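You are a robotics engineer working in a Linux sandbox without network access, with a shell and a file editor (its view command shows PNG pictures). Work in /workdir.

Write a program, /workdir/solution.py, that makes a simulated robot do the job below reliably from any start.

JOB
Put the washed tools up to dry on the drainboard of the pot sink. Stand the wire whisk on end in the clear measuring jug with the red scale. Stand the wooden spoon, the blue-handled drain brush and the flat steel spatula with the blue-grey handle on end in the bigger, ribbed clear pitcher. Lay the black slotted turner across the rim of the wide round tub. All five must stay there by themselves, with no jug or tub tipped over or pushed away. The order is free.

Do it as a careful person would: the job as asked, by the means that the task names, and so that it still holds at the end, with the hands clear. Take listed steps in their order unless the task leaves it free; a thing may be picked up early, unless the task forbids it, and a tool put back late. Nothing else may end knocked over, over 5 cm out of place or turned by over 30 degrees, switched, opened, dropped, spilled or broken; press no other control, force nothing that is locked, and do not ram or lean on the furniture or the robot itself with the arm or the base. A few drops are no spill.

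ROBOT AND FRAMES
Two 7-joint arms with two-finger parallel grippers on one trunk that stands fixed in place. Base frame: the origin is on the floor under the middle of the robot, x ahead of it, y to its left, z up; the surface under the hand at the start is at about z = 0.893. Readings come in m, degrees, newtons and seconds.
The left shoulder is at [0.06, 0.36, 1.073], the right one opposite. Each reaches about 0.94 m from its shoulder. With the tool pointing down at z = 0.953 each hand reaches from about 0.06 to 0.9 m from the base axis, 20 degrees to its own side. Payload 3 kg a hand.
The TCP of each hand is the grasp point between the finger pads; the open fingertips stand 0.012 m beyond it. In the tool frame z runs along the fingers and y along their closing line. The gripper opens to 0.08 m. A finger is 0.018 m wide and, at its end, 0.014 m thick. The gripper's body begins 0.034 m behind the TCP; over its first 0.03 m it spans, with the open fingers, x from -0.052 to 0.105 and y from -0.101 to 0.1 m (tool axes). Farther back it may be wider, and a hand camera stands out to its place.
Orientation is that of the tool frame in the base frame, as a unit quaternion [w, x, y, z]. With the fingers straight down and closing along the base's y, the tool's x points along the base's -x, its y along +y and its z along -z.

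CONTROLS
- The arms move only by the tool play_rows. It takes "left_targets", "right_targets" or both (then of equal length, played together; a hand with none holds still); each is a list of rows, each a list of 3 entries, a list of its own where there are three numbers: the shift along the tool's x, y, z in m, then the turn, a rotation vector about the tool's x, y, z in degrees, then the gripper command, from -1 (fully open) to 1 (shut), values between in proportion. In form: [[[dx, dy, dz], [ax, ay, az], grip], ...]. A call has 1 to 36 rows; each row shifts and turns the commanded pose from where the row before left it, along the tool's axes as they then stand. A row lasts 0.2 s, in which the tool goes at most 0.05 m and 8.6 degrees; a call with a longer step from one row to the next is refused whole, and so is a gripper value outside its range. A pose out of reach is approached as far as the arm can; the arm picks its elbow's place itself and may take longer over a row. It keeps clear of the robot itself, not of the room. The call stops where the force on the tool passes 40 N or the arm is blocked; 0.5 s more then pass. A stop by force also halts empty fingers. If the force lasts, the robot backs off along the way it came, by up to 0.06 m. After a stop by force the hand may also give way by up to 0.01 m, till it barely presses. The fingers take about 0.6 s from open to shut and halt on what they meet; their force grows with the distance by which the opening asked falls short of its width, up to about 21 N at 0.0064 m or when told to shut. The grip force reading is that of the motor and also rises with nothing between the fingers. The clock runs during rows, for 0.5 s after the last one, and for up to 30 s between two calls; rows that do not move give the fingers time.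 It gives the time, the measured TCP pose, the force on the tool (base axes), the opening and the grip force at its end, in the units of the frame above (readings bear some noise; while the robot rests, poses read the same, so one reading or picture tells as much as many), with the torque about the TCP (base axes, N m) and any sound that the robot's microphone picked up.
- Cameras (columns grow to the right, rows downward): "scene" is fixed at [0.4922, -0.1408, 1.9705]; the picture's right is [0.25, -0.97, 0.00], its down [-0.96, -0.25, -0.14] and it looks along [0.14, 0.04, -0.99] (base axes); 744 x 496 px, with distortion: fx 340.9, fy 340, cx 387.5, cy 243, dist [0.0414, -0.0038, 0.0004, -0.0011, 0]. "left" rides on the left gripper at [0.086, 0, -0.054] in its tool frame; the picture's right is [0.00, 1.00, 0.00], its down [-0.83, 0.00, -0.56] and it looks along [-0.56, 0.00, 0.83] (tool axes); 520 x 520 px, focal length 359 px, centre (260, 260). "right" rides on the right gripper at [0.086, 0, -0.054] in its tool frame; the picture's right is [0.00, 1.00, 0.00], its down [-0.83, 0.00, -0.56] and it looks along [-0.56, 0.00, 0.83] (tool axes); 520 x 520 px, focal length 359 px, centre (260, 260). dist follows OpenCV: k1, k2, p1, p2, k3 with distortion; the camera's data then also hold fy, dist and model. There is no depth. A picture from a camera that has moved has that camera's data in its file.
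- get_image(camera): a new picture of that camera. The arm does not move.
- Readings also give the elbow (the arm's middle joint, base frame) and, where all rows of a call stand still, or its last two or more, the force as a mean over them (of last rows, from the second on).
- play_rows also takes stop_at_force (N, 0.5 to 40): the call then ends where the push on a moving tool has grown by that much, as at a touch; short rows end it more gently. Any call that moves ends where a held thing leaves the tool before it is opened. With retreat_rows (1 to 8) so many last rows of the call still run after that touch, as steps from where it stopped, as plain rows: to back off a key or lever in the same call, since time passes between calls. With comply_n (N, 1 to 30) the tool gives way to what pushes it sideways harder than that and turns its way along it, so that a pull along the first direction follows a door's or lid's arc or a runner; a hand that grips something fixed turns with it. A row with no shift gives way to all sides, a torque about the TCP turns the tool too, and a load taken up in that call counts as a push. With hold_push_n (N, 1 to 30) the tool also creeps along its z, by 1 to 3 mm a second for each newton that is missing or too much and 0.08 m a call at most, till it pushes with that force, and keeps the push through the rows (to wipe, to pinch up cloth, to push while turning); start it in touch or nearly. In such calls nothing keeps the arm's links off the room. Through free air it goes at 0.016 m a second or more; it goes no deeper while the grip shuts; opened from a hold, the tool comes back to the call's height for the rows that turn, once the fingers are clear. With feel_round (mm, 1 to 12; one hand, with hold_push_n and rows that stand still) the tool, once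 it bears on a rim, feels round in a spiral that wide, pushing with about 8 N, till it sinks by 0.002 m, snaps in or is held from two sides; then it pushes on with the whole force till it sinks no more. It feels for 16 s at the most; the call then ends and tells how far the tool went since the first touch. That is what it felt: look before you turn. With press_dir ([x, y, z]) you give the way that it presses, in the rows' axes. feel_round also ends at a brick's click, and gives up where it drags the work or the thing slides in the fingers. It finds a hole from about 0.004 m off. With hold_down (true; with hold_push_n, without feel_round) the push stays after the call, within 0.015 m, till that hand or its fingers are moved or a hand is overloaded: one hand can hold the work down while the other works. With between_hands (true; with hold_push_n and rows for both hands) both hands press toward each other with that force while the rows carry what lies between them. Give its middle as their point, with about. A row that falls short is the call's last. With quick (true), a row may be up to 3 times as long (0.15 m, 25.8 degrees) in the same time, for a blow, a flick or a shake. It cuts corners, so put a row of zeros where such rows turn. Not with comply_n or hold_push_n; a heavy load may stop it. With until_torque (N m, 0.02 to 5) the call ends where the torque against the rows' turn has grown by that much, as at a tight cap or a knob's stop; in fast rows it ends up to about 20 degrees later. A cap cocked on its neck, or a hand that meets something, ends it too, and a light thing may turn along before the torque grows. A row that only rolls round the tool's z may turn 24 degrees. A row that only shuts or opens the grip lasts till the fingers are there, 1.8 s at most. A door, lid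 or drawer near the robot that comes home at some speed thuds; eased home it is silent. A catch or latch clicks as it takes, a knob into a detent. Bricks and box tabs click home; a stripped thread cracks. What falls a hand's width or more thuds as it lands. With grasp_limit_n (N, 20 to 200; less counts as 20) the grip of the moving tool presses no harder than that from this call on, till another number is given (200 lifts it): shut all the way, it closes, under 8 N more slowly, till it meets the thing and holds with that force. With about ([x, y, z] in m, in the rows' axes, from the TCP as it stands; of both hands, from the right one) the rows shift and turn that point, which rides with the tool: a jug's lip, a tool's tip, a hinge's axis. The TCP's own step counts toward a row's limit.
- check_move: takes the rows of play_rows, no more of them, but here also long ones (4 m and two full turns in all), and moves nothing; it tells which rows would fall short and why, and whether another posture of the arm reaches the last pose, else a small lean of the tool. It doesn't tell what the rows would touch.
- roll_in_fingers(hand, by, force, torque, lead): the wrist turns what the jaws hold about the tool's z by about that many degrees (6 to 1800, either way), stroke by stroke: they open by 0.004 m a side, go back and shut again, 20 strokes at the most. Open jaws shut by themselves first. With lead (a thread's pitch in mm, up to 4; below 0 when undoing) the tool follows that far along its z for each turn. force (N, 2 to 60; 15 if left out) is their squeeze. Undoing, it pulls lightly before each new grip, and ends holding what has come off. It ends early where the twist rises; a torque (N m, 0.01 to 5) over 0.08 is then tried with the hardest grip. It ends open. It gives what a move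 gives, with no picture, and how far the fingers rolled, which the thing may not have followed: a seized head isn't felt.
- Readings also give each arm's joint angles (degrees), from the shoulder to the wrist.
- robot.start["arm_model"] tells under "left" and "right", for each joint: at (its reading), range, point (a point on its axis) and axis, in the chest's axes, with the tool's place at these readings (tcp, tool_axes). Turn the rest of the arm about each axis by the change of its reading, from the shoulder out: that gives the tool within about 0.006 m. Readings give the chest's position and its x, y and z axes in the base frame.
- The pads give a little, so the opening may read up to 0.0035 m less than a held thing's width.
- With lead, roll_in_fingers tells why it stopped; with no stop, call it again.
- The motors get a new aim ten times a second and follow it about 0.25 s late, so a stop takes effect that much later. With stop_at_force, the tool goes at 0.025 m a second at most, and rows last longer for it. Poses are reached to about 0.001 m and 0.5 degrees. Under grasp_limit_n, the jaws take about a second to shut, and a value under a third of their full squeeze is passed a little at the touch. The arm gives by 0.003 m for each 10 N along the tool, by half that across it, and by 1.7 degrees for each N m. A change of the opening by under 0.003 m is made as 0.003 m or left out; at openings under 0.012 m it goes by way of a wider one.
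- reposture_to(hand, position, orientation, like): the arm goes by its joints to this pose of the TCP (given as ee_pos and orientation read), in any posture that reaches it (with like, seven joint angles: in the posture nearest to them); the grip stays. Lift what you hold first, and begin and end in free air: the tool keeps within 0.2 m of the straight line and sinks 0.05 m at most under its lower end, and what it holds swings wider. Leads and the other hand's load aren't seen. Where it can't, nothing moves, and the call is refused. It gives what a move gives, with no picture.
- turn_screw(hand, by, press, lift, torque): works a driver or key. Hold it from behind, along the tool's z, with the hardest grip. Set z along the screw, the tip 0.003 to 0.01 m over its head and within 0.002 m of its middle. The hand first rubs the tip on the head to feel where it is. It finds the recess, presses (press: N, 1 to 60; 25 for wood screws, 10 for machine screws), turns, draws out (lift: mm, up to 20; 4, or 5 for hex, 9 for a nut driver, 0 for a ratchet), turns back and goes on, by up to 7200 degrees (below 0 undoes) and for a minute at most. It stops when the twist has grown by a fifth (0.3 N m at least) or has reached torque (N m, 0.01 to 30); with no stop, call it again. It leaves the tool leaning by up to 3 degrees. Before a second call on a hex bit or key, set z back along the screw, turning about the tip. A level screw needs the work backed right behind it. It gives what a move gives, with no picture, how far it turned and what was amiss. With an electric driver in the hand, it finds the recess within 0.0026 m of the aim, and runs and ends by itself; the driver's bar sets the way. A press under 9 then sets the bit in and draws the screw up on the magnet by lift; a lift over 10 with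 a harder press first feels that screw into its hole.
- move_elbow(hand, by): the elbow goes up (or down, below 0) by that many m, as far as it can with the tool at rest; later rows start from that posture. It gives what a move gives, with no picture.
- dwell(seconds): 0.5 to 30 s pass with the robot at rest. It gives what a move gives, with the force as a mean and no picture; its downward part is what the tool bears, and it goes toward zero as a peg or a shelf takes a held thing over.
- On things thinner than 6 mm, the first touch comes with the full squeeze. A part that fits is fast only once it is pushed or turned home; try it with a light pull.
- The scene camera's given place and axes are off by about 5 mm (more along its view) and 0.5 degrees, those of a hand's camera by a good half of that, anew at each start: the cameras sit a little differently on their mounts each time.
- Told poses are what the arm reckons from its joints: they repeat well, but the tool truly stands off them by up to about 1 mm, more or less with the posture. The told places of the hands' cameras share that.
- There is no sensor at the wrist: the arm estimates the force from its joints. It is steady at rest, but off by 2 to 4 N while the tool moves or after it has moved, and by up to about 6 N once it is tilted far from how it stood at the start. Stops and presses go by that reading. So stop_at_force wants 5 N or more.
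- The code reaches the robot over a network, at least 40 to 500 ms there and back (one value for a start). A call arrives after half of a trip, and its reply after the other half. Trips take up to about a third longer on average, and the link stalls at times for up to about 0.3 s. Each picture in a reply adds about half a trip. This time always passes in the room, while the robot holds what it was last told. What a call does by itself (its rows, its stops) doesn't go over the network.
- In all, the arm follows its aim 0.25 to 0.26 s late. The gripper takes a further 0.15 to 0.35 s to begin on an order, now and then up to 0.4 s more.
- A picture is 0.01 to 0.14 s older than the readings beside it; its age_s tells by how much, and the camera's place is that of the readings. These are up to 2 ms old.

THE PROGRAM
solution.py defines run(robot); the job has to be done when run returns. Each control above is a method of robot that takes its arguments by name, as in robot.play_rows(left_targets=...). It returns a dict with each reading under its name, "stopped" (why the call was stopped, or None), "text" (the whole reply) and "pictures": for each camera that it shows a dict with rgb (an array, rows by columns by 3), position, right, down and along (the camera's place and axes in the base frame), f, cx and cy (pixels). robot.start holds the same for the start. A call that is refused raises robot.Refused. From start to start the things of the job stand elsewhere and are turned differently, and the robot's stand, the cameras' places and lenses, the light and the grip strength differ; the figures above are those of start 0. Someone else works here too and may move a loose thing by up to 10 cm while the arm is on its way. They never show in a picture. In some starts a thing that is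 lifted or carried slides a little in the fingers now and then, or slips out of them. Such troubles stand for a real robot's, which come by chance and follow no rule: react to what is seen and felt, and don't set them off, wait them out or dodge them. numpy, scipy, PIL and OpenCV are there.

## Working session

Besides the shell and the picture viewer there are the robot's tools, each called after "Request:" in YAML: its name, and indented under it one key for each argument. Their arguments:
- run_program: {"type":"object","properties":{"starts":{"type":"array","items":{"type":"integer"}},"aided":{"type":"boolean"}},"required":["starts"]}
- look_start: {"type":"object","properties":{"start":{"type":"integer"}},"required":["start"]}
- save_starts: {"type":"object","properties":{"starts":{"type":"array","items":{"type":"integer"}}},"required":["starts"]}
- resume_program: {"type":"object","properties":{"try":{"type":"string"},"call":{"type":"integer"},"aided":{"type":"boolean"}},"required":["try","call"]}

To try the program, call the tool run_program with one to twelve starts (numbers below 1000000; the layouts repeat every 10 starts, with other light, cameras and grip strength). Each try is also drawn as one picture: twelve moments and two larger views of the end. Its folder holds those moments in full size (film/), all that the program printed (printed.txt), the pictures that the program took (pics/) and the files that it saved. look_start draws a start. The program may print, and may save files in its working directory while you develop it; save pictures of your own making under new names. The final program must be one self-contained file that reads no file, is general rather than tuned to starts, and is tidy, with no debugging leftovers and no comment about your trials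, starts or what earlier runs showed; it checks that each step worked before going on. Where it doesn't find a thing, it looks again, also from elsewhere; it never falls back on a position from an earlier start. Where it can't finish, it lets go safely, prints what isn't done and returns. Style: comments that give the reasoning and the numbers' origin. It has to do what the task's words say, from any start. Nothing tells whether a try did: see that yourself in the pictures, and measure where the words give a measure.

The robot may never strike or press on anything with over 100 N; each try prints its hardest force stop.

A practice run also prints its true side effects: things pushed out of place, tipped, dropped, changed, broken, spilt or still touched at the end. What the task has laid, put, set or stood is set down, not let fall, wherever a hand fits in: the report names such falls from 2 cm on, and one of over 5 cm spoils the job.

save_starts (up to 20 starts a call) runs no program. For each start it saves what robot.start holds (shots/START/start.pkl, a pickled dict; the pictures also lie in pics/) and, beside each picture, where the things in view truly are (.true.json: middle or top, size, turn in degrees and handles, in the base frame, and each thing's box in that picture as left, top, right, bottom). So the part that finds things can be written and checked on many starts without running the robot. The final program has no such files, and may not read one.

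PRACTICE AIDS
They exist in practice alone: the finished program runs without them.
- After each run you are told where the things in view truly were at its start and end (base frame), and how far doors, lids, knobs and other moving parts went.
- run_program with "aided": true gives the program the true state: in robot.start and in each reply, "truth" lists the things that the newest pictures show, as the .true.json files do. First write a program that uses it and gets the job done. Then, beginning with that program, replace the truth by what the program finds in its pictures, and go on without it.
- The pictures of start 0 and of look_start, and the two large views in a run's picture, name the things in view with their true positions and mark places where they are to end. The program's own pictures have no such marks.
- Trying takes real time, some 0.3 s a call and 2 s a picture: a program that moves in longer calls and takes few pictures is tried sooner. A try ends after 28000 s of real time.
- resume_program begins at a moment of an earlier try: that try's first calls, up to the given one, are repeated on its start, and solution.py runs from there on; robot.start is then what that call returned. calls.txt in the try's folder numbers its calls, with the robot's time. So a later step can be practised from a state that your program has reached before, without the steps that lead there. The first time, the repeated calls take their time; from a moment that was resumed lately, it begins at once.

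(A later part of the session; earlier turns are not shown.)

```bash
cd /workdir; cat dev/p_job.py
```

```text
ORDER = ("turner", "brush", "spoon", "spatula", "whisk")
HANDS = ("right", "left")
LOOKOUTS = [{hand: (x, side * y, z) for hand, side in zip(HANDS, (-1, 1))}
            for x, y, z in ((0.46, 0.56, 1.42), (0.30, 0.30, 1.48), (0.62, 0.45, 1.48))]
HOME_JOINTS = [-9, -13, -10, 86, 13, 107, -88]
BRISK, CARRYING, GENTLE, CREEPING = (0.045, 8), (0.03, 5), (0.012, 2.5), (0.0015, 1)
VESSEL_FOUND, TOOL_FOUND, TOOL_SURE = 0.3, 0.4, 0.55
VEILED = {"whisk": 0.18, "brush": 0.18, "spoon": 0.12, "spatula": 0.06, "turner": 0}
NUDGE = 0.12
ASKEW = [(0, 0.03), (0.03, 0), (0, 0.07), (0.07, 0), (0, 0.13), (0.13, 0), (0, 0.2), (0.2, 0), (0.1, 0.1)]


class Hitch(Exception):
    """A step did not work out; the job goes on from a new look."""


def other(hand):
    return HANDS[hand == "right"]


def lookout(hand, number=0, target=None):
    camera = np.array(LOOKOUTS[number][hand])
    return looking(camera, (0.63, 0.02 * np.sign(camera[1]), 0.99) if target is None else target)


class Body:
    def __init__(self, robot):
        self.robot, self.now = robot, robot.start
        self.arms = {hand: Arm(robot.start, hand) for hand in HANDS}
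        self.grip = dict.fromkeys(HANDS, -1.0)
        self.errors = {camera: np.zeros(6) for camera in MOUNT_PLAY}

    def pose(self, hand):
        return np.array(self.now[hand + "_ee_pos"]), Rot.from_quat(np.roll(self.now[hand + "_orientation"], -1)).as_matrix()

    def joints(self, hand):
        return np.radians(self.now[hand + "_joint angles"])

    def opening(self, hand):
        return self.now[hand + "_opening"]

    def holds(self, hand):
        return self.grip[hand] == 1 and self.opening(hand) > 0.002

    def bones(self, hand):
        """Capsules round the hand, the forearm and the upper arm."""
        (tcp,), _, (points,), _ = self.arms[hand].forward(self.joints(hand)[None])
        return [(0.7 * tcp + 0.3 * points[5], points[5], 0.11), (points[5], points[3], 0.08), (points[3], points[1], 0.08)]

    def views(self, pictures, near=None):
        balls = []
        for hand in HANDS:
            own = np.vstack([HAND, finger_balls(self.opening(hand))])
            _, _, points, axes = self.arms[hand].forward(self.joints(hand)[None])
            balls += [np.column_stack([in_world(self.pose(hand), own[:, :3]), own[:, 3] + 0.002]),
                      np.column_stack([self.arms[hand].link_balls(points, axes)[0], Arm.LINK_RADII])]
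            balls += [np.column_stack([np.linspace(a, b, 8), np.full(8, 0.06)]) for a, b, _ in self.bones(hand)[1:]]
        return [View(camera, picture, camera == near).mount(self.errors[camera]).hiding(np.vstack(balls))
                for camera, picture in pictures.items()]

    def look(self, near=None):
        return self.views({camera: self.robot.get_image(camera=camera)["pictures"][camera] for camera in MOUNT_PLAY}, near)

    def rows(self, hand, poses):
        return {hand + "_targets": [
            [(a[1].T @ (b[0] - a[0])).tolist(), Rot.from_matrix(a[1].T @ b[1]).as_rotvec(degrees=True).tolist(), self.grip[hand]]
            for a, b in zip([self.pose(hand)] + poses, poses)]}

    def can_follow(self, hand, path):
        stride = int(np.ceil(len(path) / 36))
        try:
            return hand + " hand would fall short" not in self.robot.check_move(**self.rows(hand, path[::-stride][::-1]))
        except self.robot.Refused:
            return False

    def move(self, hand, path, pace, touch=None):
        """Follow the poses. With touch (N), stop at a push of that much and return True; other stops are hitches."""
        steps, last = [], self.pose(hand)
        for pose in path:
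            steps += between(last, pose, max(1, int(np.ceil(max(np.divide(apart(last, pose), pace))))))
            last = pose
        # Rows are made from every so many poses, so that finely cut paths are not slower than coarse ones.
        rows_to, last = [], self.pose(hand)
        for pose, following in zip(steps, steps[1:] + [None]):
            if following is None or max(np.divide(apart(last, following), pace)) > 1.05:
                rows_to.append(pose)
                last = pose
        for k in range(0, len(rows_to), 35):
            part, held = rows_to[k:k + 35], self.holds(hand)
            part = between(self.pose(hand), part[0], 2) + part[1:]
            self.now = self.robot.play_rows(**self.rows(hand, part), **({"stop_at_force": touch} if touch else {}))
            if held and not self.holds(hand):
                raise Hitch("it slipped out of the fingers")
            if self.now["stopped"]:
                if touch:
                    return True
                raise Hitch(self.now["stopped"])
            if max(np.divide(apart(self.pose(hand), part[-1]), (0.012, 4))) > 1:
                raise Hitch("the arm fell short")
        return False

    def fingers(self, hand, opening):
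        self.grip[hand] = float(1 - opening / 0.04)
        self.now = self.robot.play_rows(**self.rows(hand, [self.pose(hand)]))

    def swing_to(self, hand, pose):
        quaternion = np.roll(Rot.from_matrix(pose[1]).as_quat(), 1)
        self.now = self.robot.reposture_to(hand=hand, position=pose[0].tolist(), orientation=quaternion.tolist(), like=HOME_JOINTS)


def behind(views, world, names):
    balls = [TOOLS[name].balls(world.tools[name]) for name in names if name in world.tools]
    return [view.hiding(np.vstack(balls)) for view in views] if balls else views


def coarse(views):
    return [view.shrunk(4) if view.near else view for view in views]


def locate_vessel(views, world, name, nearby):
    vessel, known = VESSELS[name], world.vessels.get(name)
    spots = known[:2] + disc(NUDGE, 0.006) if nearby else world.spots(0.006, vessel.base)
    for neighbour, place in world.without(name).vessels.items():
        spots = spots[np.linalg.norm(spots - place[:2], axis=1) > VESSELS[neighbour].base + vessel.base]
    return find_vessel(views, vessel, spots, known)


def locate_tool(views, clear, world, name):
    """The likeliest of: put away, flat on the board, lying askew on something."""
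    tool, vessel, spots = TOOLS[name], VESSELS[HOME_OF[name]], world.spots(0.006, 0.015)
    fits = [find_lying(clear, world, tool, spots)]
    place = world.vessels.get(vessel.name)
    if place is not None and name == "turner":
        fits.append(find_lying(clear, world, tool, place[:2] + disc(0.14, 0.006), [(vessel.height, vessel.height)]))
    elif place is not None:
        fits.append(find_standing(views, tool, vessel, place))
        fits[-1].score += VEILED[name]
    if max(f.score for f in fits) < TOOL_SURE:
        fits.append(find_lying(clear, world, tool, spots, ASKEW))
        fits[-1].score -= 0.04
    return max(fits, key=lambda f: f.score)


def revise_vessel(views, world, name, nearby=False):
    """Returns (whether it is seen, whether it has a new place)."""
    old = world.vessels.get(name)
    stay = 0 if old is None else vessel_score(views, VESSELS[name], old[None], 1.0)[0]
    place, score = locate_vessel(views, world, name, nearby)
    if score < max(VESSEL_FOUND, stay + 0.1) or nearby and np.linalg.norm((place - old)[:2]) < 0.015:
        return stay > 0.75 * VESSEL_FOUND, False
    world.vessels[name] = place
    for inside in (n for n in world.tools if old is not None and HOME_OF[n] == name and world.tools[n][0][2] > BOARD + 0.08):
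        world.tools[inside] = shifted(world.tools[inside], at_height((place - old)[:2], 0))
    return True, True


def revise_tool(views, world, name, others, least, margin):
    """Returns (whether it is seen, whether it has a new pose)."""
    old, clear, stay = world.tools.get(name), behind(views, world, set(others) - {name}), 0
    if old is not None:
        standing = old[1][2, 0] < UPRIGHT
        stay = tool_score(views if standing else clear, TOOLS[name], old[0][None], old[1][None], 1.0)[0] + standing * VEILED[name]
    fit = locate_tool(views, clear, world, name)
    if fit.score < max(least, stay + margin):
        return stay > least, False
    world.tools[name] = fit.pose
    return True, old is None or np.linalg.norm(TOOLS[name].balls(old) - TOOLS[name].balls(fit.pose), axis=1).max() > 0.006


class Job:
    def __init__(self, robot):
        self.body, self.world, self.load = Body(robot), World(), None

    def attempt(self, step, *arguments):
        try:
            step(*arguments)
            return True
        except (Hitch, self.body.robot.Refused) as why:
            print("Hitch:", why)
            return False

    def stance(self, hand):
        body, world = self.body, copy.copy(self.world)
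        world.robot = body.bones(other(hand)) + [(s - 0.3 * Z, s + 0.05 * Z, 0.08) for s in SHOULDERS.values()]
        return Record(arm=body.arms[hand], joints=body.joints(hand), pose=body.pose(hand), world=world,
                      can_follow=lambda path: body.can_follow(hand, path))

    def take_stock(self, views):
        """Find everything in the views; returns the names of what was not found."""
        world = self.world
        if world.corner is None:
            corner, score = find_corner(views)
            if score < 0.3:
                return ["drainboard"]
            world.corner = corner
        clear = behind(views, world, world.put)
        missing = [name for name in ("tub", "jug", "pitcher") if not revise_vessel(clear, world, name)[0]]
        found = []
        for name in ("brush", "spoon", "spatula", "turner", "whisk"):
            (found if revise_tool(views, world, name, found, TOOL_FOUND, 0)[0] else missing).append(name)
        return missing

    def survey(self, views=None):
        body = self.body
        missing = self.take_stock(views or body.look())
        for number in range(1, len(LOOKOUTS)):
            if not missing:
                break
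            print("Looking again from elsewhere for:", ", ".join(missing))
            for hand in HANDS:
                self.attempt(body.swing_to, hand, lookout(hand, number))
            views = body.look()[1:]
            for hand in HANDS:
                self.attempt(body.swing_to, hand, lookout(hand))
            missing = self.take_stock(views + body.look()[:1])
        self.world = self.world.without(*missing)

    def begin(self):
        body = self.body
        first = body.views({hand: body.robot.start["pictures"][hand] for hand in HANDS})
        for hand in HANDS:
            self.attempt(body.swing_to, hand, lookout(hand))
        views = body.look()
        for _ in range(2):
            self.take_stock(views)
            body.errors = mount_errors(views + first, self.world, body.errors)
            views = [view.mount(body.errors[view.camera]) for view in views]
            self.world = World()
        self.survey(views)

    def others_moved(self, views, tool):
        """Take note of whatever, apart from the tool, is clearly better seen elsewhere than at its known place."""
        world, views = self.world, far(views)
        if self.load:
            views = [view.hiding(tool.balls(out_of_hand(self.body.pose(self.load.hand), self.load.held))) for view in views]
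        clear = behind(views, world, world.tools)
        moved = [revise_vessel(clear, world, name, True)[1] for name in list(world.vessels)]
        moved += [revise_tool(views, world, name, world.tools, TOOL_SURE - 0.05, 0.12)[1]
                  for name in sorted(set(world.tools) - world.put - {tool.name})]
        return any(moved)

    def pick_up(self, tool, plan):
        body, world, hand = self.body, self.world, plan.hand
        for _ in range(3):
            grasp = plan.grasp
            body.fingers(hand, grasp.opening)
            body.move(hand, plan.way, BRISK)
            body.move(hand, [shifted(grasp.pose, HOVER * Z)], CARRYING)
            views = body.look(hand)
            seen, moved = revise_tool(coarse(views), world, tool.name, world.tools, 0.75 * TOOL_FOUND, 0.08)
            if not seen:
                raise Hitch("it is no longer in sight")
            if not (self.others_moved(views, tool) or moved):
                break
            print("Something has been moved; planning anew.")
            body.move(hand, [shifted(grasp.pose, 1.5 * LIFT * Z)], CARRYING)
            plan = best_plan(world, [self.stance(hand)], tool, plan.aside)
            if plan is None:
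                raise Hitch("this hand cannot take it any more")
        else:
            raise Hitch("things do not keep their places")
        if body.move(hand, [grasp.pose], GENTLE, touch=9) and apart(body.pose(hand), grasp.pose)[0] > 0.004:
            raise Hitch("the fingers came down on something")
        body.fingers(hand, 0)
        if abs(body.opening(hand) - grasp.width) > 0.006:
            body.fingers(hand, grasp.opening)
            raise Hitch("the fingers did not close on its handle")
        middle, axes = in_hand(body.pose(hand), world.tools.pop(tool.name))
        self.load = Record(hand=hand, held=(middle * (1, 0, 1), axes), opening=grasp.opening, snags=[])
        body.move(hand, [shifted(grasp.pose, LIFT * Z)], GENTLE)
        body.move(hand, plan.carry.way, CARRYING)

    def check_hold(self, views, tool):
        """Measure how the tool sits in the fingers; returns how far its tip has shifted."""
        old = self.load.held
        self.load.held = find_held(views, tool, self.body.pose(self.load.hand), old)
        return np.linalg.norm(self.load.held[0] - old[0] + tool.half * (self.load.held[1] - old[1])[:, 0])

    def set_down(self, tool, aside):
        body, load, hand = self.body, self.load, self.load.hand
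        views = body.look(hand)
        self.check_hold(views, tool)
        self.others_moved(views, tool)
        if load.snags:
            for name in sorted(self.world.put):
                revise_tool(far(views), self.world, name, (), TOOL_SURE, 0.08)
        carry = best_carry(self.stance(hand), tool, load, placings(self.world, tool, load, aside))
        if carry is None:
            raise Hitch("there is no room to put it")
        body.move(hand, carry.way, CARRYING)
        body.move(hand, [carry.above], CARRYING)
        views, planned = body.look(hand), load.held
        if self.check_hold(views, tool) > 0.008 or self.others_moved(views, tool):
            body.move(hand, [carry.before], CARRYING)
            raise Hitch("the tool or its place has shifted")

        def regripped(pose):
            c, A = out_of_hand(pose, planned)
            R = A @ load.held[1].T
            return c - R @ load.held[0], R

        bottom = regripped(carry.bottom)
        if not body.move(hand, [regripped(carry.above), shifted(bottom, 0.008 * Z)], GENTLE, touch=9):
            body.move(hand, [shifted(bottom, -0.03 * Z)], CREEPING, touch=7)
        high = body.pose(hand)[0][2] - bottom[0][2]
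        if high > 0.018:
            c, A = out_of_hand(bottom, load.held)
            load.snags.append(c + tool.half * A[:, 0])
            body.move(hand, [carry.above, carry.before], GENTLE)
            raise Hitch("it met something on the way down")
        body.move(hand, [shifted(regripped(carry.lean), (high + 0.001) * Z)], GENTLE)
        body.fingers(hand, load.opening)
        self.world.tools[tool.name] = out_of_hand(body.pose(hand), load.held)
        body.move(hand, [shifted(regripped(carry.clear), high * Z)], GENTLE)

    def let_go(self, hand):
        """The last resort: lower what the hand holds until it bears on something, and only then open."""
        p, R = self.body.pose(hand)
        self.body.move(hand, [(at_height(p[:2], BOARD + 0.015), R)], GENTLE, touch=7)
        self.body.fingers(hand, self.load.opening)

    def withdraw(self, hand):
        body, s = self.body, self.stance(hand)
        outs = [shifted(s.pose, up * Z - back * s.pose[1][:, 2]) for up in (0.001, 0.12) for back in (0, 0.1)]
        home = lookout(hand)
        options = [Record(way=between(s.pose, out, 5) + way, close=[], cost=cost) for out in outs
                   for end, cost in ((home, 0), ((home[0], out[1]), 1.5)) for way in swings(out, end, (0, 0.1))]
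        options = rated(s.world, s.arm, s.joints, options, body.opening(hand))
        way = (first_passable(s, options, options[0].cost + 20, asks=24) or options[0]).way
        body.move(hand, way[:5], CARRYING)
        body.move(hand, way[5:], BRISK)

    def put_away(self, tool, plan):
        body, hand = self.body, plan.hand
        print("Taking the", tool.name, "with the", hand, "hand.")
        self.attempt(self.pick_up, tool, plan)
        if body.holds(hand):
            self.attempt(body.swing_to, other(hand), lookout(other(hand), target=body.pose(hand)[0] - 0.15 * Z))
        for aside in [plan.aside] * 5 + [True] * 2:
            if body.holds(hand):
                self.attempt(self.set_down, tool, aside)
        if body.holds(hand):
            self.attempt(self.let_go, hand)
        self.load = None
        self.attempt(self.withdraw, hand)
        for side in (hand, other(hand)):
            self.attempt(body.swing_to, side, lookout(side))

    def next_plan(self, names):
        stances = [self.stance(hand) for hand in HANDS]
        for aside, name in itertools.product((False, True), names):
            plan = best_plan(self.world, stances, TOOLS[name], aside)
            if plan:
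                return TOOLS[name], plan
        return None, None

    def do(self):
        tries = dict.fromkeys(ORDER, 0)
        self.begin()
        while True:
            world = self.world
            tool, plan = self.next_plan([n for n in ORDER if n in world.tools and HOME_OF[n] in world.vessels
                                         and not world.is_put(n) and tries[n] < 6])
            if plan is None:
                break
            tries[tool.name] += 1
            self.put_away(tool, plan)
            self.survey()
        left = [n for n in ORDER if not self.world.is_put(n)]
        print("Not done: " + ", ".join(left) if left else "All five tools are put up to dry.")


def run(robot):
    Job(robot).do()
```

```bash
cd /workdir; cat dev/p_see.py
```

```text
def ramp(x, low, high):
    return np.clip((x - low) / (high - low), 0, 1)


def blur(image, sigma):
    return cv2.GaussianBlur(image, (0, 0), sigma)


class View:
    def __init__(self, camera, picture, near=False):
        self.camera, self.pic, self.near = camera, picture, near
        self.mount(np.zeros(6))
        log = np.log(blur(picture["rgb"].astype(np.float32), 0.8) + 12)
        grey = log.mean(2)

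        warm, green = log[..., 0] - log[..., 2], log[..., 1] - (log[..., 0] + log[..., 2]) / 2
        steel = (grey > np.percentile(grey, 35)) & (grey < max(5.5, np.percentile(grey, 60)))
        warm, green = warm - np.median(warm[steel]), green - np.median(green[steel])

        gx, gy = (cv2.Sobel(blur(log, 0.6), cv2.CV_32F, *d) / 8 for d in ((1, 0), (0, 1)))
        lx, ly = gx.mean(2), gy.mean(2)
        grain = np.percentile(np.hypot(lx, ly), 30)
        faint = np.dstack([lx * lx - ly * ly, 2 * lx * ly]) / (lx * lx + ly * ly + (2.5 * grain) ** 2)[..., None]
        power = (gx * gx + gy * gy).mean(2)
        bold = np.dstack([(gx * gx - gy * gy).mean(2), 2 * (gx * gy).mean(2)]) / (power + 0.04 ** 2)[..., None]
        around = cv2.morphologyEx(grey, cv2.MORPH_CLOSE, np.ones((41, 41), np.uint8))
        ridges = blur(np.abs(grey - blur(grey, 1.3)), 1.0)
        plain = 1 - ramp(np.abs(warm - 0.02), 0.09, 0.18)
        self.maps = {
            "free": np.ones_like(grey), "faint": faint, "bold": bold,
            "wood": ramp(warm, 0.10, 0.30) * ramp(green, -0.06, -0.01) * (1 - 0.6 * ramp(warm, 0.85, 1.05)),
            "bristle": ramp(warm, 0.3, 0.8) * ramp(green, -0.06, -0.01),
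            "navy": ramp(-warm, 0.15, 0.30),
            "slate": ramp(-warm, 0.06, 0.13) * (1 - ramp(-warm, 0.26, 0.36)),
            "black": ramp(around - grey, 0.15, 0.40) * plain,
            "wire": ramp(ridges - 2 * np.percentile(ridges, 30), 0.002, 0.016) * plain,
            "red": ramp(blur(-green, 1.5), 0.03, 0.09) * ramp(blur(warm, 1.5), 0.02, 0.10)}
        if near:
            crests = cv2.Canny((1000 * gx).astype(np.int16), (1000 * gy).astype(np.int16), 8, 20, L2gradient=True) > 0
            self.maps["crest"] = bold * (crests * (power + 0.04 ** 2) / (power + 0.015 ** 2))[..., None]
        self.free = np.ones_like(grey)
        self.blurred = {}

    def mount(self, error):
        """Put the camera where it is told to be, plus a shift and a turn (radians) in its own axes."""
        told = np.array([self.pic[k] for k in ("right", "down", "along")], float).T
        self.place = self.pic["position"] + told @ error[:3]
        self.axes = told @ Rot.from_rotvec(error[3:]).as_matrix()
        return self

    def shrunk(self, times):
        picture = {**self.pic, **{k: self.pic[k] / times for k in ("f", "fy", "cx", "cy") if k in self.pic}}
        picture["rgb"], free = (cv2.resize(image, None, fx=1 / times, fy=1 / times, interpolation=cv2.INTER_AREA)
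                                for image in (self.pic["rgb"], self.free))
        view = View(self.camera, picture, self.near)
        view.place, view.axes, view.free = self.place, self.axes, free
        return view

    def hiding(self, balls):
        """This view with whatever lies behind the balls (rows of x, y, z, radius) blanked out."""
        view = copy.copy(self)
        view.free, view.blurred = self.free.copy(), {}
        depths = (balls[:, :3] - self.place) @ self.axes[:, 2]
        for (u, v), depth, radius in zip(self.project(balls[:, :3]), depths, balls[:, 3]):
            if depth > 1.5 * radius and max(abs(u), abs(v)) < 2000:
                cv2.circle(view.free, (int(u), int(v)), int(self.pic["f"] * radius / depth) + 2, 0, -1)
        return view

    def project(self, pts):
        local = ((pts - self.place).reshape(-1, 3) @ self.axes).astype(np.float32)
        depth = np.maximum(local[:, 2], 0.01)
        x, y, pic = local[:, 0] / depth, local[:, 1] / depth, self.pic
        if pic.get("dist") is not None:
            k1, k2, p1, p2, k3 = map(float, pic["dist"])
            r2 = np.minimum(x * x + y * y, 3)
            gain = 1 + r2 * (k1 + r2 * (k2 + r2 * k3))
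            x, y = x * gain + 2 * p1 * x * y + p2 * (r2 + 2 * x * x), y * gain + p1 * (r2 + 2 * y * y) + 2 * p2 * x * y
        uv = np.stack([x * pic["f"] + (pic["cx"] - 0.5), y * pic.get("fy", pic["f"]) + (pic["cy"] - 0.5)], -1)
        return uv.reshape(*pts.shape[:-1], 2)

    def sample(self, name, uv, sigma):
        """The map, blurred by sigma pixels, at uv (fits, ..., 2); one row for each fit."""
        if (name, sigma) not in self.blurred:
            self.blurred[name, sigma] = blur((self.maps[name].T * self.free.T).T.astype(np.float32), sigma)
        uv = np.clip(uv, -9, 9999).astype(np.float32).reshape(len(uv), -1, 2)
        return cv2.remap(self.blurred[name, sigma], uv, None, cv2.INTER_LINEAR, borderValue=0)

    def share(self, name, pts, sigma):
        return self.sample(name, self.project(pts), sigma).mean(1)

    def along(self, name, lines, sigma):
        """How well the picture's edges follow each piece of the polylines (fits, lines, points, 3): -1 to 1."""
        uv = self.project(lines)
        d = np.diff(uv, axis=2).reshape(len(uv), -1, 2)
        field = self.sample(name, (uv[:, :, 1:] + uv[:, :, :-1]) / 2, sigma)
        dx, dy = d[..., 0], d[..., 1]
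        return (field[..., 0] * (dy * dy - dx * dx) - field[..., 1] * 2 * dx * dy) / (dx * dx + dy * dy + 0.3)


def far(views):
    return [view for view in views if not view.near]


RNG = np.random.default_rng(0)


def refine(score, x, spread, rounds=6, n=240):
    """Cross-entropy search for the top of score near x."""
    x, shape = np.array(x, float), np.diag(np.square(spread, dtype=float))
    best, top = x, -np.inf
    for _ in range(rounds):
        trials = RNG.multivariate_normal(x, shape, n, method="cholesky")
        trials[0], trials[1] = best, x
        values = score(trials)
        order = np.argsort(-values)[:n // 10]
        best, top = trials[order[0]], values[order[0]]
        x = trials[order].mean(0)
        shape = 0.8 * np.atleast_2d(np.cov(trials[order].T)) + 0.2 * shape
    return best, float(top)


def peaks(score, trials, scale, count):
    """The best trials that differ from each other by more than scale."""
    values = np.concatenate([score(trials[k:k + 3000]) for k in range(0, len(trials), 3000)])
    found = []
    for _ in range(count):
        k = np.argmax(values)
        if values[k] == -np.inf:
            break
        found.append(trials[k])
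        values[(np.abs(trials - trials[k]) < scale).all(1)] = -np.inf
    return found


def find_corner(views):
    t = np.linspace(0, 1, 16)[:, None]
    pieces = [((0, -0.05, RAIL_HEIGHT), -0.5 * Y, side * RAIL_RADIUS) for side in (-1, 1)]
    pieces += [((0.05, 0, RAIL_HEIGHT), 0.55 * X, side * RAIL_RADIUS) for side in (-1, 1)]
    pieces += [((DEPTH, -0.05, 1.065), -0.5 * Y, 0), ((0.05, -WIDTH, BOARD), 0.53 * X, 0)]

    def score(xy):
        total = 0
        for view in views:
            starts = [at_height(xy, 0) + start for start, _, _ in pieces]
            lines = [(a + out * unit(np.cross(d, a - view.place)))[:, None] + t * d for a, (_, d, out) in zip(starts, pieces)]
            total += view.along("bold", np.stack(lines, 1), 1.2).mean(1) / len(views)
        return total

    start = peaks(score, grid(np.arange(0.05, 0.5, 0.006), np.arange(0, 0.6, 0.006)), 0.03, 1)[0]
    return refine(score, start, (0.005, 0.005), 3)


def per_view(total, seen, views):
    """A score's mean over the views, in which a hidden or cut-off part counts little against the fit."""
    return total / (0.75 * seen + 0.25 * len(views))


def ring(radius, z, degrees):
    return np.asarray(radius)[..., None] * bearing(degrees) + np.asarray(z)[..., None] * Z


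HANDLES = {"pitcher": [(68, 153), (95, 152), (112, 135), (119, 100), (115, 70), (100, 42), (75, 28), (60, 28)],
           "jug": [(58, 113), (72, 115), (85, 114), (96, 100), (99, 80), (100, 60), (100, 45), (100, 28)]}


def vessel_score(views, vessel, fits, sigma):
    """fits: rows of x, y and, if it is to count, the handle's azimuth."""
    origin = np.column_stack([fits[:, :2], np.full(len(fits), BOARD)])[:, None, None]
    turn = np.linspace(0, 360, 33)
    circles = origin + np.stack([ring(vessel.rim + 0.001, vessel.height, turn), ring(vessel.base - 0.001, vessel.floor, turn)])
    flare = (vessel.rim - vessel.base) / vessel.height
    total = seen = 0
    for view in views:
        seen += view.share("free", circles[:, :, ::3], 1.0)
        to_camera = view.place - origin[:, 0, 0]
        reach = np.hypot(to_camera[:, 0], to_camera[:, 1])
        half = np.degrees(np.arccos(np.clip((vessel.base + flare * to_camera[:, 2]) / reach, 0, 1)))
        sides = np.degrees(np.arctan2(to_camera[:, 1], to_camera[:, 0]))[:, None] + half[:, None] * (-1, 1)
        z = np.linspace(0.01, vessel.height - 0.01, 7)
        walls = origin + ring(vessel.base + flare * z, z, sides[..., None] + 0 * z)
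        total += 0.75 * view.along("faint", circles, sigma).mean(1) + 0.25 * view.along("faint", walls, sigma).mean(1)
        if fits.shape[1] < 3 or not vessel.handle:
            continue
        yaw = fits[:, 2, None, None]
        r, z = np.array(HANDLES[vessel.name]).T / 1000
        total += 0.25 * view.along("faint", origin + ring(r, z, yaw + 0 * z), 2.0).mean(1)
        if vessel.name == "pitcher":
            z = np.linspace(0.025, 0.13, 4)
            ribs = origin + ring(vessel.base + flare * z + 0.001, z, yaw + np.arange(0, 360, 22.5)[:, None] + 0 * z)
            total += 0.6 * view.along("faint", ribs, sigma).mean(1)
        z = np.linspace(0.035, 0.118, 5)
        scale = origin + ring(0.040 + 0.11 * z, z, yaw + np.array([-110, -97, -84])[:, None] + 0 * z)
        red = view.share("red", scale, 1.5)
        total += 0.4 * red if vessel.name == "jug" else -0.2 * red
    return per_view(total, seen, views)


def find_vessel(views, vessel, spots, known=None):
    starts = [] if known is None else [known]
    for xy in peaks(lambda f: vessel_score(views, vessel, f, 2.0), spots, 0.02, 6):
        xy, _ = refine(lambda f: vessel_score(views, vessel, f, 1.2), xy, (0.004, 0.004), 2, 80)
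        turns = np.column_stack([np.tile(xy, (120, 1)), np.arange(0, 360, 3)])
        starts.append(turns[np.argmax(vessel_score(views, vessel, turns, 1.2))])
    fits = [refine(lambda f: vessel_score(views, vessel, f, 1.0), start, (0.003, 0.003, 3), 3, 100) for start in starts]
    return max(fits, key=lambda f: f[1])


COLOURS = {"whisk": [("wire", -130, 140)], "spoon": [("wood", -150, 150)], "brush": [("navy", -160, 75), ("bristle", 110, 160)],
           "spatula": [("slate", -177, -37)], "turner": [("black", -164, 163)]}
INNER_EDGES = {"whisk": (-125, 130, (-0.55, 0, 0.55)), "turner": (102, 145, (-0.5, -0.17, 0.17, 0.5))}


def tool_score(views, tool, c, A, sigma):
    """c (fits, 3), A (fits, 3, 3): the tool's middles and axes."""
    lengths = np.tile(np.linalg.norm(np.diff(tool.outline, axis=0), axis=1).clip(0.004), 2)
    coloured = sum(b - a for _, a, b in COLOURS[tool.name])
    upright = A[:, 2, 0] < UPRIGHT
    total = seen = 0
    for view in views:
        seen += view.share("free", c[:, None] + tool.s[::3, None] * A[:, None, :, 0], 1.0)
        normal = np.cross(A[:, :, 0], unit(c - view.place))
        across = unit(normal)
        flat, thick = ((across * A[:, :, k]).sum(1, keepdims=True) for k in (1, 2))
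        pixel = np.linalg.norm(c - view.place, axis=1, keepdims=True) / view.pic["f"]

        def points(s, w, t, shares, beyond=0.0):
            half = np.hypot(w * flat, t * thick) + beyond
            spine = c[:, None] + s[:, None] * A[:, None, :, 0]
            return np.stack([spine + (k * half)[..., None] * across[:, None] for k in shares], 1)

        score = 0.5 * view.along("bold", points(*tool.outline.T, (-1, 1)), sigma) @ lengths / lengths.sum()
        girth = np.full(5, 0.012)
        onward = [points(end * (tool.half + np.linspace(0.008, 0.08, 5)), girth, girth, (-1, 0, 1)) for end in (-1, 1)]
        score -= 0.7 * ~upright * view.along("bold", np.concatenate(onward, 1), sigma).clip(0).mean(1)
        if tool.name in INNER_EDGES:
            a, b, shares = INNER_EDGES[tool.name]
            s = np.linspace(a, b, (b - a) // 20 + 2) / 1000
            score += 0.15 * view.along("bold", points(s, *tool.section(s), shares), sigma).mean(1)
        for name, a, b in COLOURS[tool.name]:
            s = np.linspace(a + 4, b - 4, 14) / 1000
            ends = np.array([a - 16, a - 8, b + 8, b + 16]) / 1000
            inside = view.share(name, points(s, *tool.section(s), (-0.8, 0, 0.8) if name == "wire" else (-0.5, 0.5)), sigma)
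            beside = view.share(name, points(s, *tool.section(s), (-1, 1), 0.002 + 3 * pixel), sigma)
            beyond = view.share(name, points(ends, 0 * ends, 0 * ends, (0,)), sigma)
            score += 0.5 * (inside - 0.8 * beside - 0.2 * beyond) * (b - a) / coloured
        total += score * np.where(upright, np.linalg.norm(normal, axis=1) / 0.7, 1)
    return per_view(total, seen, views)


def polish(score, start, spread, rounds=3, n=140):
    x, _ = refine(lambda f: score(f, 2.0), start, spread, rounds, n)
    return refine(lambda f: score(f, 1.0), x, np.multiply(spread, 0.4), rounds + 1, n)


def best_pose(views, tool, poses, doubt, trials, spread):
    """The best fit and its score in a family of poses; poses and doubt take rows of the family's numbers."""
    def score(fits, sigma):
        c, A = poses(fits)
        return tool_score(views, tool, c, A, sigma) - doubt(fits, c[:, None] + 0.9 * tool.s[::3, None] * A[:, None, :, 0])

    starts = peaks(lambda f: score(f, 2.5), trials, np.multiply(spread, 4), 3)
    x, top = max((polish(score, start, spread) for start in starts), key=lambda f: f[1])
    (c,), (A,) = poses(x[None])
    return Record(pose=(c, A), score=top)


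def find_lying(views, world, tool, spots, rises=((0, 0),)):
    """Fits: x, y, yaw and how far the handle's end and the head's end are off the board."""
    def poses(fits):
        return tool.lying(fits[:, :2], fits[:, 2], np.abs(fits[:, 3:]))

    def doubt(fits, spine):
        walls = [VESSELS[n].gap(place, spine).min(1) < 0.004 for n, place in world.vessels.items() if not np.any(rises)]
        return 0.3 * ((world.furniture_gap(spine) - tool.section(0.9 * tool.s[::3])[0]).min(1) < -0.012) + 0.1 * np.any(walls, 0)

    name, a, b = COLOURS[tool.name][0]
    middle = {"whisk": -0.075, "turner": -0.105}.get(tool.name, (a + b) / 2000)
    trials = []
    for rise in rises:
        if tool.name in world.tools:
            c, A = world.tools[tool.name]
            trials.append([(*c[:2], azimuth(A[:, 0]), *rise)])
        (c,), (A,) = poses(np.array([[0, 0, 0, *rise]], float))
        reach, _, height = c + middle * A[:, 0]
        marks = at_height(spots, height)
        strength = sum(v.share(name, marks[:, None], 1.5) for v in views) - 3 * (world.furniture_gap(marks) < 0.005)
        strong = spots[np.argsort(-strength)[:(300 if name in ("wire", "black") else 100) // int(np.sqrt(len(rises)))]]
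        trials += [np.column_stack([strong - reach * bearing(yaw)[:2], np.tile([yaw, *rise], (len(strong), 1))])
                   for yaw in np.arange(0, 360, 7.5)]
    play = 0.012 if len(rises) > 1 else 1e-5
    return best_pose(views, tool, poses, doubt, np.concatenate(trials), (0.008, 0.008, 4, play, play))


def find_standing(views, tool, vessel, place):
    """Fits: where the tool's line meets the vessel's floor and its mouth, the turn about that line, and the foot's rise."""
    def poses(fits):
        foot = at_height(place[:2] + fits[:, :2], BOARD + vessel.floor + np.abs(fits[:, 5]))
        down = unit(foot - at_height(place[:2] + fits[:, 2:4], BOARD + vessel.height))
        flat = unit(np.cross(down, bearing(fits[:, 4])))
        return foot - tool.half * down, np.stack([down, np.cross(flat, down), flat], -1)

    def doubt(fits, spine):
        outside = (np.hypot(*fits[:, :2].T) - vessel.base).clip(0) + (np.hypot(*fits[:, 2:4].T) - vessel.rim + 0.003).clip(0)
        return 20 * outside + 2 * np.abs(fits[:, 5])

    turns = (0,) if tool.name in ("whisk", "brush") else (0, 60, 120)
    trials = np.array([(*foot, *mouth, turn, 0) for foot in disc(vessel.base - 0.004, 0.014)
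                       for mouth in disc(vessel.rim - 0.002, 0.008) for turn in turns])
    return best_pose(views, tool, poses, doubt, trials, (0.008, 0.008, 0.004, 0.004, 25, 0.004))


def close_up_score(view, tool, c, A, sigma):
    """The length of the tool's outline that lies on edges of the holding hand's picture, as a share of 800 pixels."""
    s, w, t = tool.traced(0.003).T
    across = unit(np.cross(A[:, :, 0], c - view.place))
    spine = c[:, None] + s[:, None] * A[:, None, :, 0] + tool.bulge * t[:, None] * np.cross(A[:, :, 0], across)[:, None]
    lines = np.stack([spine + side * w[:, None] * across[:, None] for side in (-1, 1)], 1)
    lengths = np.linalg.norm(np.diff(view.project(lines).clip(0, len(view.free)), axis=2), axis=-1).reshape(len(c), -1)
    return ((2.5 * sigma * view.along("crest", lines, sigma) - 0.2) * lengths).sum(1) / 800


def find_held(views, tool, hand, held):
    """The tool's pose in the hand. Fits: how far it has swivelled between the pads, slid along itself and moved along
    the fingers, and the sideways shift and turn by which the camera, this close, sees it off the middle."""
    def poses(fits):
        turn = Rot.from_rotvec(np.radians(fits[:, :1] * Y + fits[:, 4:] * Z)).as_matrix()
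        grip = held[0] - (held[0] @ held[1][:, 0]) * held[1][:, 0]
        arm = held[0] - grip + fits[:, 1:2] * held[1][:, 0]
        return grip + fits[:, 2:3] * Z + fits[:, 3:4] * Y + np.einsum("nij,nj->ni", turn, arm), turn @ held[1]

    def score(fits, sigma):
        c, A = poses(fits)
        c, A = hand[0] + c @ hand[1].T, hand[1] @ A
        return (sum(close_up_score(view, tool, c, A, 1.2 * sigma ** 2) for view in views if view.near)
                + tool_score(far(views), tool, c, A, sigma) - np.abs(fits) @ (0.002, 3, 10, 0, 0.01))

    spread = np.array([1.2, 0.005, 0.002, 0.0015, 0.5])
    _, unchanged = polish(lambda f, sigma: score(f * (0, 0, 0, 1, 1), sigma), np.zeros(5), spread)
    trials = grid(np.arange(-60, 61, 1.5), np.arange(-0.06, 0.061, 0.006), [0], (-0.002, 0, 0.002), [0])
    starts = [np.zeros(5)] + peaks(lambda f: score(f, 2.5), trials, 4 * spread, 3)
    x, top = max((polish(score, start, spread, 5, 240) for start in starts), key=lambda f: f[1])
    DEBUG_HELD[:] = unchanged, top, x
    if top < unchanged + 0.1:
        return held
    (c,), (A,) = poses(x[None] * (1, 1, 1, 0, 0))
    return c, A


DEBUG_HELD = []
MOUNT_PLAY = {"scene": (0.005, 0.005, 0.010, 0.009, 0.009, 0.009), "left": (0.003, 0.003, 0.004, 0.005, 0.005, 0.005)}
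MOUNT_PLAY["right"] = MOUNT_PLAY["left"]


def mount_errors(views, world, errors):
    """Least squares for how each camera sits off its told place, from where the things appear in each view."""
    shifts = grid(*[np.arange(-0.02, 0.0201, 0.001)] * 2)
    cameras, names = list(MOUNT_PLAY), [*world.vessels, *world.tools]
    play = np.concatenate([*MOUNT_PLAY.values(), np.full(2 * len(names), 0.02)])
    blocks = []
    for view, (k, name) in itertools.product(views, enumerate(names)):
        view.mount(errors[view.camera])
        if name in VESSELS:
            x, y, _ = world.vessels[name]
            middle = np.array([x, y, BOARD + VESSELS[name].height / 2])
            values = vessel_score([view], VESSELS[name], world.vessels[name] + np.pad(shifts, ((0, 0), (0, 1))), 1.0)
        else:
            middle, A = world.tools[name]
            values = tool_score([view], TOOLS[name], middle + np.pad(shifts, ((0, 0), (0, 1))), np.tile(A, (len(shifts), 1, 1)), 1.0)
        if values.max() < 0.35:
            continue
        weights = np.exp((values - values.max()) / 0.03)
        seen = np.average(shifts, 0, weights)
        white = np.linalg.cholesky(np.linalg.inv(np.cov(shifts.T, aweights=weights, bias=True) + 0.001 ** 2 * np.eye(2))).T
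        ray = middle - view.place
        onto_board = np.column_stack([np.eye(2), -ray[:2] / ray[2]])
        by_camera = -onto_board @ np.hstack([view.axes, np.cross(view.axes.T, ray).T])
        row = np.zeros((2, len(play) + 1))
        at = 6 * cameras.index(view.camera)
        row[:, at:at + 6], row[:, 18 + 2 * k:20 + 2 * k] = by_camera, np.eye(2)
        row[:, -1] = seen + by_camera @ errors[view.camera]
        blocks.append(white @ row)
    blocks, trust = np.reshape(blocks, (-1, 2, len(play) + 1)), 1
    for _ in range(5):
        rows = np.vstack([*(blocks * trust), np.pad(np.diag(1 / play), ((0, 0), (0, 1)))])
        x = np.linalg.lstsq(rows[:, :-1], rows[:, -1], rcond=None)[0]
        trust = 1 / np.sqrt(1 + np.square(blocks @ np.append(x, -1)).sum(1) / 4)[:, None, None]
    return dict(zip(cameras, x[:18].reshape(3, 6)))
```

```bash
cd /workdir; cat dev/dbg.py dev/tr.py dev/rand.py; cat /tmp/rd.py; cat dev/show.py dev/off.py
```

```text
# ---- development harness ----
import pickle, time
np.set_printoptions(linewidth=200, suppress=True, precision=3)
_T = {}
_S = Record(job=None, n=0, checks=0, fails=0)
_log = open("log.txt", "w")
def _say(*a): _print(*a, file=_log, flush=True)
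_print = print
def print(*a):
    _print(*a); _say("##", *a)
class _Spy:
    def __init__(s, r): s.r, s.start, s.Refused, s.clock = r, r.start, r.Refused, 0; s.keep("", {}, r.start)
    def keep(s, k, a, reply):
        s.clock = reply.get("clock", s.clock)
        for o in reply.get("truth") or []: _T[o["name"]] = o
        if k == "check_move":
            _S.checks += 1
            if "short" in reply["text"]: _S.fails += 1; _say("  check:", reply["text"][:30], reply["text"][reply["text"].find("("):][:110])
        elif reply.get("stopped"):
            h = [x for x in HANDS if x + "_targets" in a]
            _say("  stop:", reply["stopped"][:70], *[(reply[x + "_ee_pos"], reply[x + "_force"]) for x in h])
        return reply
    def __getattr__(s, k): return lambda **a: s.keep(k, a, getattr(s.r, k)(**a))
def _tool(name, pose):
    c, A = pose; t = _T.get(NAMES[name])
    return f"c {c} lean {np.degrees(np.arccos(-A[2, 0])):.0f} to {azimuth(-A[:, 0]):.0f}" + (f" err {((c - t['centre']) * 1000).round()}" if t else "")
def _wrap(name, after, before=lambda *a: None):
    f = globals()[name]
    def g(*a):
        b = before(*a); r = f(*a); after(r, b, *a); return r
    globals()[name] = g
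_wrap("locate_tool", lambda r, b, *a: setattr(_S, "fit", r.score))
_wrap("locate_vessel", lambda r, b, *a: setattr(_S, "fit", r[1]))
def _after_vessel(r, old, views, world, name, *a):
    if not _S.job.body.errors["left"].any(): return
    t = true_state(list(_T.values())).get(name); x = world.vessels.get(name)
    stay = 0 if old is None else vessel_score(views, VESSELS[name], old[None], 1.0)[0]
    if x is old and r[0]: _S.quiet.append(f"{name} {stay:.2f}/{_S.fit:.2f}")
    else: _say(f"  {name} {stay:.2f}/{_S.fit:.2f} {r[0]} {r[1]} at {x}" + ("" if t is None or x is None else f" err {((x - t)[:2] * 1000).round()}"))
_wrap("revise_vessel", _after_vessel, lambda v, w, n, *a: w.vessels.get(n))
def _after_tool(r, old, views, world, name, others, least, margin):
    if not _S.job.body.errors["left"].any(): return
    stay = 0 if old is None else tool_score(views, TOOLS[name], old[0][None], old[1][None], 1.0)[0] + VEILED[name] * (old[1][2, 0] < -0.7)
    if not r[1] and (r[0] or margin > 0.1): _S.quiet.append(f"{name} {stay:.2f}/{_S.fit:.2f}")
    else: _say(f"  {name} {stay:.2f}/{_S.fit:.2f} {r[0]} {r[1]} put={world.is_put(name)}", _tool(name, world.tools[name]) if name in world.tools else "")
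_wrap("revise_tool", _after_tool, lambda v, w, n, *a: w.tools.get(n))
def _after_held(r, b, views, tool, hand, old):
    u, top, x = DEBUG_HELD
    _say(f"  held {u:.2f}/{top:.2f} x {(x * (1, 1000, 1000, 1000, 1)).round(1)} {'same' if r is old else 'CHANGED'}", _tool(tool.name, out_of_hand(hand, r)))
_wrap("find_held", _after_held)
def _carry(c, tool, held):
    (m, A), (m2, A2) = out_of_hand(c.bottom, held), out_of_hand(c.lean, held); o = _S.job.world.vessels[HOME_OF[tool.name]][:2]
    return (f"cost {c.cost:.1f} head {azimuth(c.bottom[1][:, 2]):.0f} tip {apart(c.above, c.bottom)[1]:.0f} entry {(((m + tool.half * A[:, 0])[:2] - o) * 1000).round()}"
            f" foot {(((m2 + tool.half * A2[:, 0])[:2] - o) * 1000).round()} lean {np.degrees(np.arccos(-A2[2, 0])):.0f} to {azimuth(-A2[:, 0]):.0f} z {c.bottom[0][2]:.4f}")
_wrap("best_carry", lambda r, b, st, tool, load, *a: len(a) == 1 and _say("  carry", r and _carry(r, tool, load.held)))
_wrap("best_plan", lambda r, b, w, st, tool, *a: _say("  plan", tool.name, r and f"{r.hand} aside={r.aside} total {r.cost:.1f} grasp {r.grasp.cost:.1f} open {r.grasp.opening:.3f} held {(r.grasp.held[0] * 1000).round()} " + _carry(r.carry, tool, r.grasp.held), f"checks {_S.checks}/{_S.fails}"))
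def run(robot):
    robot = _Spy(robot)
    if robot.start.get("clock", 0) > 1:
        _say("resumed", list(robot.start))
        robot.start = {**pickle.load(open("/workdir/runs/011_start58/look_01.pkl", "rb"))["start"], **robot.start, "pictures": {c: robot.get_image(camera=c)["pictures"][c] for c in MOUNT_PLAY}}
    s = _S.job = Job(robot); _S.quiet = []
    def saving(near=None):
        if _S.quiet: _say("  same:", ", ".join(_S.quiet)); _S.quiet = []
        pics = {c: robot.get_image(camera=c)["pictures"][c] for c in MOUNT_PLAY}; _S.n += 1
        pickle.dump(dict(pics=pics, near=near, now={k: v for k, v in s.body.now.items() if k not in ("pictures", "text", "truth")}, truth=list(_T.values()), errors=s.body.errors,
                         world=dict(vars(s.world)), held=s.load and s.load.held, start={k: v for k, v in robot.start.items() if k not in ("pictures", "truth")}), open(f"look_{_S.n:02d}.pkl", "wb"))
        _say(f"-- look {_S.n} t={robot.clock} cpu={time.process_time():.0f}")
        return s.body.views(pics, near)
    s.body.look = saving
    s.do(); _say("  same:", ", ".join(_S.quiet))
NAMES={'whisk':'whisk','spoon':'wooden spoon','brush':'drain brush','spatula':'grey-handled spatula','turner':'turner'}
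def true_state(t):
    T={o['name']:o for o in t}; out={}
    for n,a in (('jug','measure sink'),('pitcher','pitcher sink')):
        if a in T: out[n]=np.array([*T[a]['top'][:2],T[a]['yaw']])
    if 'round tub' in T: out['tub']=np.array([*T['round tub']['centre'][:2],0])
    for n,m in NAMES.items():
        if m in T:
            o=T[m]; out[n]=np.array([*o['centre'][:2],o['yaw']+(90 if n=='brush' else 180 if n=='spatula' else 0)])
    return out
import sys
exec(open('/workdir/dev/show.py').read())
cv2.setNumThreads(1)
NOM={'whisk':(0.38,-0.21,0),'turner':(0.42,-0.07,0),'spatula':(0.467,0.04,180),'brush':(0.42,0.14,0),'spoon':(0.42,0.23,0),'jug':(0.65,-0.2,0),'pitcher':(0.77,-0.06,-90),'tub':(0.73,0.15,0)}
def put(w,n,x):
    if n in VESSELS: w.vessels[n]=np.array(x,float)
    else: c,A=TOOLS[n].lying(np.array([x[:2]]),np.array([x[2]]),np.zeros((1,2))); w.tools[n]=(c[0],A[0])
def free(w,n):
    if n in VESSELS:
        v=VESSELS[n]; x=w.vessels[n]; pts=np.vstack([at_height(x[:2],BOARD)+ring(r,z,np.arange(0,360,15.)) for r,z in ((v.base,0.01),(v.rim,0.1),(v.base/2,0.01))]+[at_height(x[:2],BOARD+0.07)+bearing(x[2])*v.handle])
    else: c,A=w.tools[n]; pts=c+TOOLS[n].skin@A.T
    return w.without(n).gap(pts).min()>0.012 and pts[:,1].min()>w.corner[1]-WIDTH+0.005 and pts[:,0].min()>w.corner[0] and pts[:,1].max()<w.corner[1]
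def layout(seed):
    r=np.random.default_rng(seed); o=np.array([r.choice([0,0.05,0.1]),r.choice([-0.05,0,0.05]),0]); w=World(); w.corner=o[:2]+(0.202,0.30)
    for n,x in NOM.items(): put(w,n,o+x)
    for n in r.permutation(list(NOM)):
        if r.random()<0.5: continue
        for _ in range(50):
            d=np.array([*r.uniform(-1,1,2)*(r.choice([0.06,0.15])),r.uniform(-180,180)]) if n in VESSELS else np.array([*r.uniform(-.06,.06,2),r.uniform(-20,20)+180*(r.random()<0.5)])
            put(w,n,o+NOM[n]+d)
            if free(w,n): break
            put(w,n,o+NOM[n])
    return w,o,r
def slide(w,name,r):
    v=VESSELS[HOME_OF[name]]; place=w.vessels[v.name]; c,A=w.tools[name]; t=TOOLS[name]
    k=(BOARD+v.height-c[2])/A[2,0]; mouth=c+k*A[:,0]; out=unit(at_height(mouth[:2]-place[:2],0))
    foot=at_height(place[:2],BOARD+v.floor)-out*(v.base-{'spoon':0.006,'spatula':0.008,'whisk':0.02}[name]); down=unit(foot-mouth)
    flat=unit(np.cross(down,np.cross(Z,out))); B=np.stack([down,np.cross(flat,down),flat],-1); old=w.tools[name]; w.tools[name]=(foot-t.half*down,B)
    if w.without(name,v.name).gap(TOOLS[name].balls(w.tools[name])[:,:3]).min()<0.004: w.tools[name]=old
def simulate(seed,verbose=False):
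    d,job,V=getlook('012_start58',5); job.body.can_follow=lambda h,p: True
    job.world,o,r=layout(seed); w=job.world; line=[]; t0=time.time()
    for _ in range(9):
        todo=[n for n in ORDER if not w.is_put(n)]
        if not todo: break
        tool,plan=job.next_plan(todo)
        if plan is None: line.append('STUCK '+','.join(todo)); break
        line.append(f"{tool.name[:4]}-{plan.hand[0]}{'-ASIDE' if plan.aside else ''} {plan.cost:.0f}")
        w.tools[tool.name]=out_of_hand(plan.carry.lean,plan.grasp.held)
        if not plan.aside and tool.name in ('spatula','whisk','spoon') and (tool.name!='spoon' or r.random()<0.5): slide(w,tool.name,r)
    else: line.append('LOOP')
    print(seed,o[:2],' | '.join(line),f'{time.time()-t0:.0f}s',flush=True)
    return job
if 'rand.py' in sys.argv[0]:
    for seed in map(int,sys.argv[1:]): simulate(seed)
import sys
exec(open('/workdir/dev/rand.py').read())
def plot(w,title):
    im=np.full((420,400,3),255,np.uint8); P=lambda p:(int(200-p[1]*480),int(410-(p[0]-0.15)*480))
    x,y=w.corner; cv2.rectangle(im,P((x,y)),P((x+DEPTH,y-WIDTH)),(0,0,0),1)
    for n,p in w.vessels.items():
        v=VESSELS[n]; cv2.circle(im,P(p),int(v.rim*480),(200,100,0),1)
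        if v.handle: cv2.line(im,P(p[:2]+bearing(p[2])[:2]*v.rim),P(p[:2]+bearing(p[2])[:2]*v.handle),(200,100,0),3)
    col={'whisk':(120,120,120),'spoon':(0,140,220),'brush':(160,0,0),'spatula':(0,160,0),'turner':(0,0,0)}
    for n,(c,A) in w.tools.items():
        for q in c+TOOLS[n].skin@A.T: cv2.circle(im,P(q),1,col[n],-1)
    cv2.putText(im,title,(5,415),0,0.5,(0,0,255)); return im
if 'rd.py' in sys.argv[0]:
    ims=[plot(layout(int(s))[0],s) for s in sys.argv[1:]]
    ims+=[ims[0]*0]*(-len(ims)%4)
    cv2.imwrite('/tmp/m.png',np.vstack([np.hstack(ims[k:k+4]) for k in range(0,len(ims),4)]))
exec(open('/workdir/dev/off.py').read())
def getlook(run,n,shrink=False):
    d=pickle.load(open(glob.glob(f'/workdir/runs/{run}*/look_{n:02d}.pkl')[0],'rb'))
    job=Job(Record(start=d['start'])); job.body.now=d['now']; job.body.errors=d['errors']; d['world'].pop('put',0); vars(job.world).update(d['world']); job.held=d['held']
    return d,job,job.body.views(d['pics'],d.get('near'))
def draw(v,world,extra=(),layer=None):
    im=v.pic['rgb'][...,::-1].copy()
    if layer: im=cv2.cvtColor((v.maps[layer]*255).astype(np.uint8),cv2.COLOR_GRAY2BGR)
    im[v.free==0]=(im[v.free==0]*0.6+np.array([0,50,0])).astype(np.uint8)
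    for n,(c,A) in [*world.tools.items(),*extra]:
        t=TOOLS[n]; ac=unit(np.cross(A[:,0],c-v.place)); s,w,th=t.outline.T; h=np.hypot(w*(ac@A[:,1]),th*(ac@A[:,2]))
        for k in (-1,1):
            for u in v.project(c+s[:,None]*A[:,0]+k*h[:,None]*ac):
                if abs(u).max()<2000: cv2.circle(im,(int(round(u[0])),int(round(u[1]))),1,(0,0,255),-1)
    for n,p in world.vessels.items():
        V=VESSELS[n]
        for r,z in ((V.rim,V.height),(V.base,0.004)):
            for u in v.project(at_height(p[:2],BOARD)+ring(r,z,np.arange(0,360,20.))):
                if abs(u).max()<2000: cv2.circle(im,(int(round(u[0])),int(round(u[1]))),1,(255,255,0),-1)
    return cv2.copyMakeBorder(im,0,520-im.shape[0],0,0,0)
if __name__=='__main__' and 'show.py' in sys.argv[0]:
    rows=[]
    for a in sys.argv[1:]:
        run,n,*layer=a.split(':'); d,job,V=getlook(run,int(n)); extra=[]
        if job.held is not None:
            h=[h for h in HANDS if d['now'][h+'_gripper_force']>5]
            nm=[n for n in ORDER if n not in job.world.tools]
            if h and nm: extra=[(nm[0],out_of_hand(job.body.pose(h[0]),job.held))]
        rows.append(np.hstack([draw(v,job.world,extra,*layer) for v in V]))
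    cv2.imwrite('/tmp/m.png',np.vstack(rows))
import sys,pickle,json,time,glob,os
def load(*fs): exec(compile(''.join(open('/workdir/dev/'+f).read() for f in fs),'/tmp/all.py','exec'),globals()); open('/tmp/all.py','w').write(''.join(open('/workdir/dev/'+f).read() for f in fs))
load(*[f for f in ('p_geom.py','p_arm.py','p_see.py','p_plan.py','p_job.py','tr.py') if os.path.exists('/workdir/dev/'+f)])
np.set_printoptions(linewidth=200,suppress=True,precision=3)
def homes():
    for f in sorted(glob.glob('/workdir/runs/00[56]_*/look_home.pkl')):
        d=pickle.load(open(f,'rb')); s=int(f.split('start')[1].split('/')[0])
        T=true_state(json.load(open(f'/workdir/shots/{s%10}/pics/000_scene.true.json'))['things']); T.update(true_state(d['truth']))
        yield s,d,T
def world_of(T):
    w=World(); w.corner=T['spatula'][:2]+(-0.265,0.260)
    for n in VESSELS: w.vessels[n]=T[n]
    for n,t in TOOLS.items():
        c,A=t.lying(T[n][None,:2],T[n][None,2],np.zeros((1,2))); w.tools[n]=(c[0],A[0])
    return w
```

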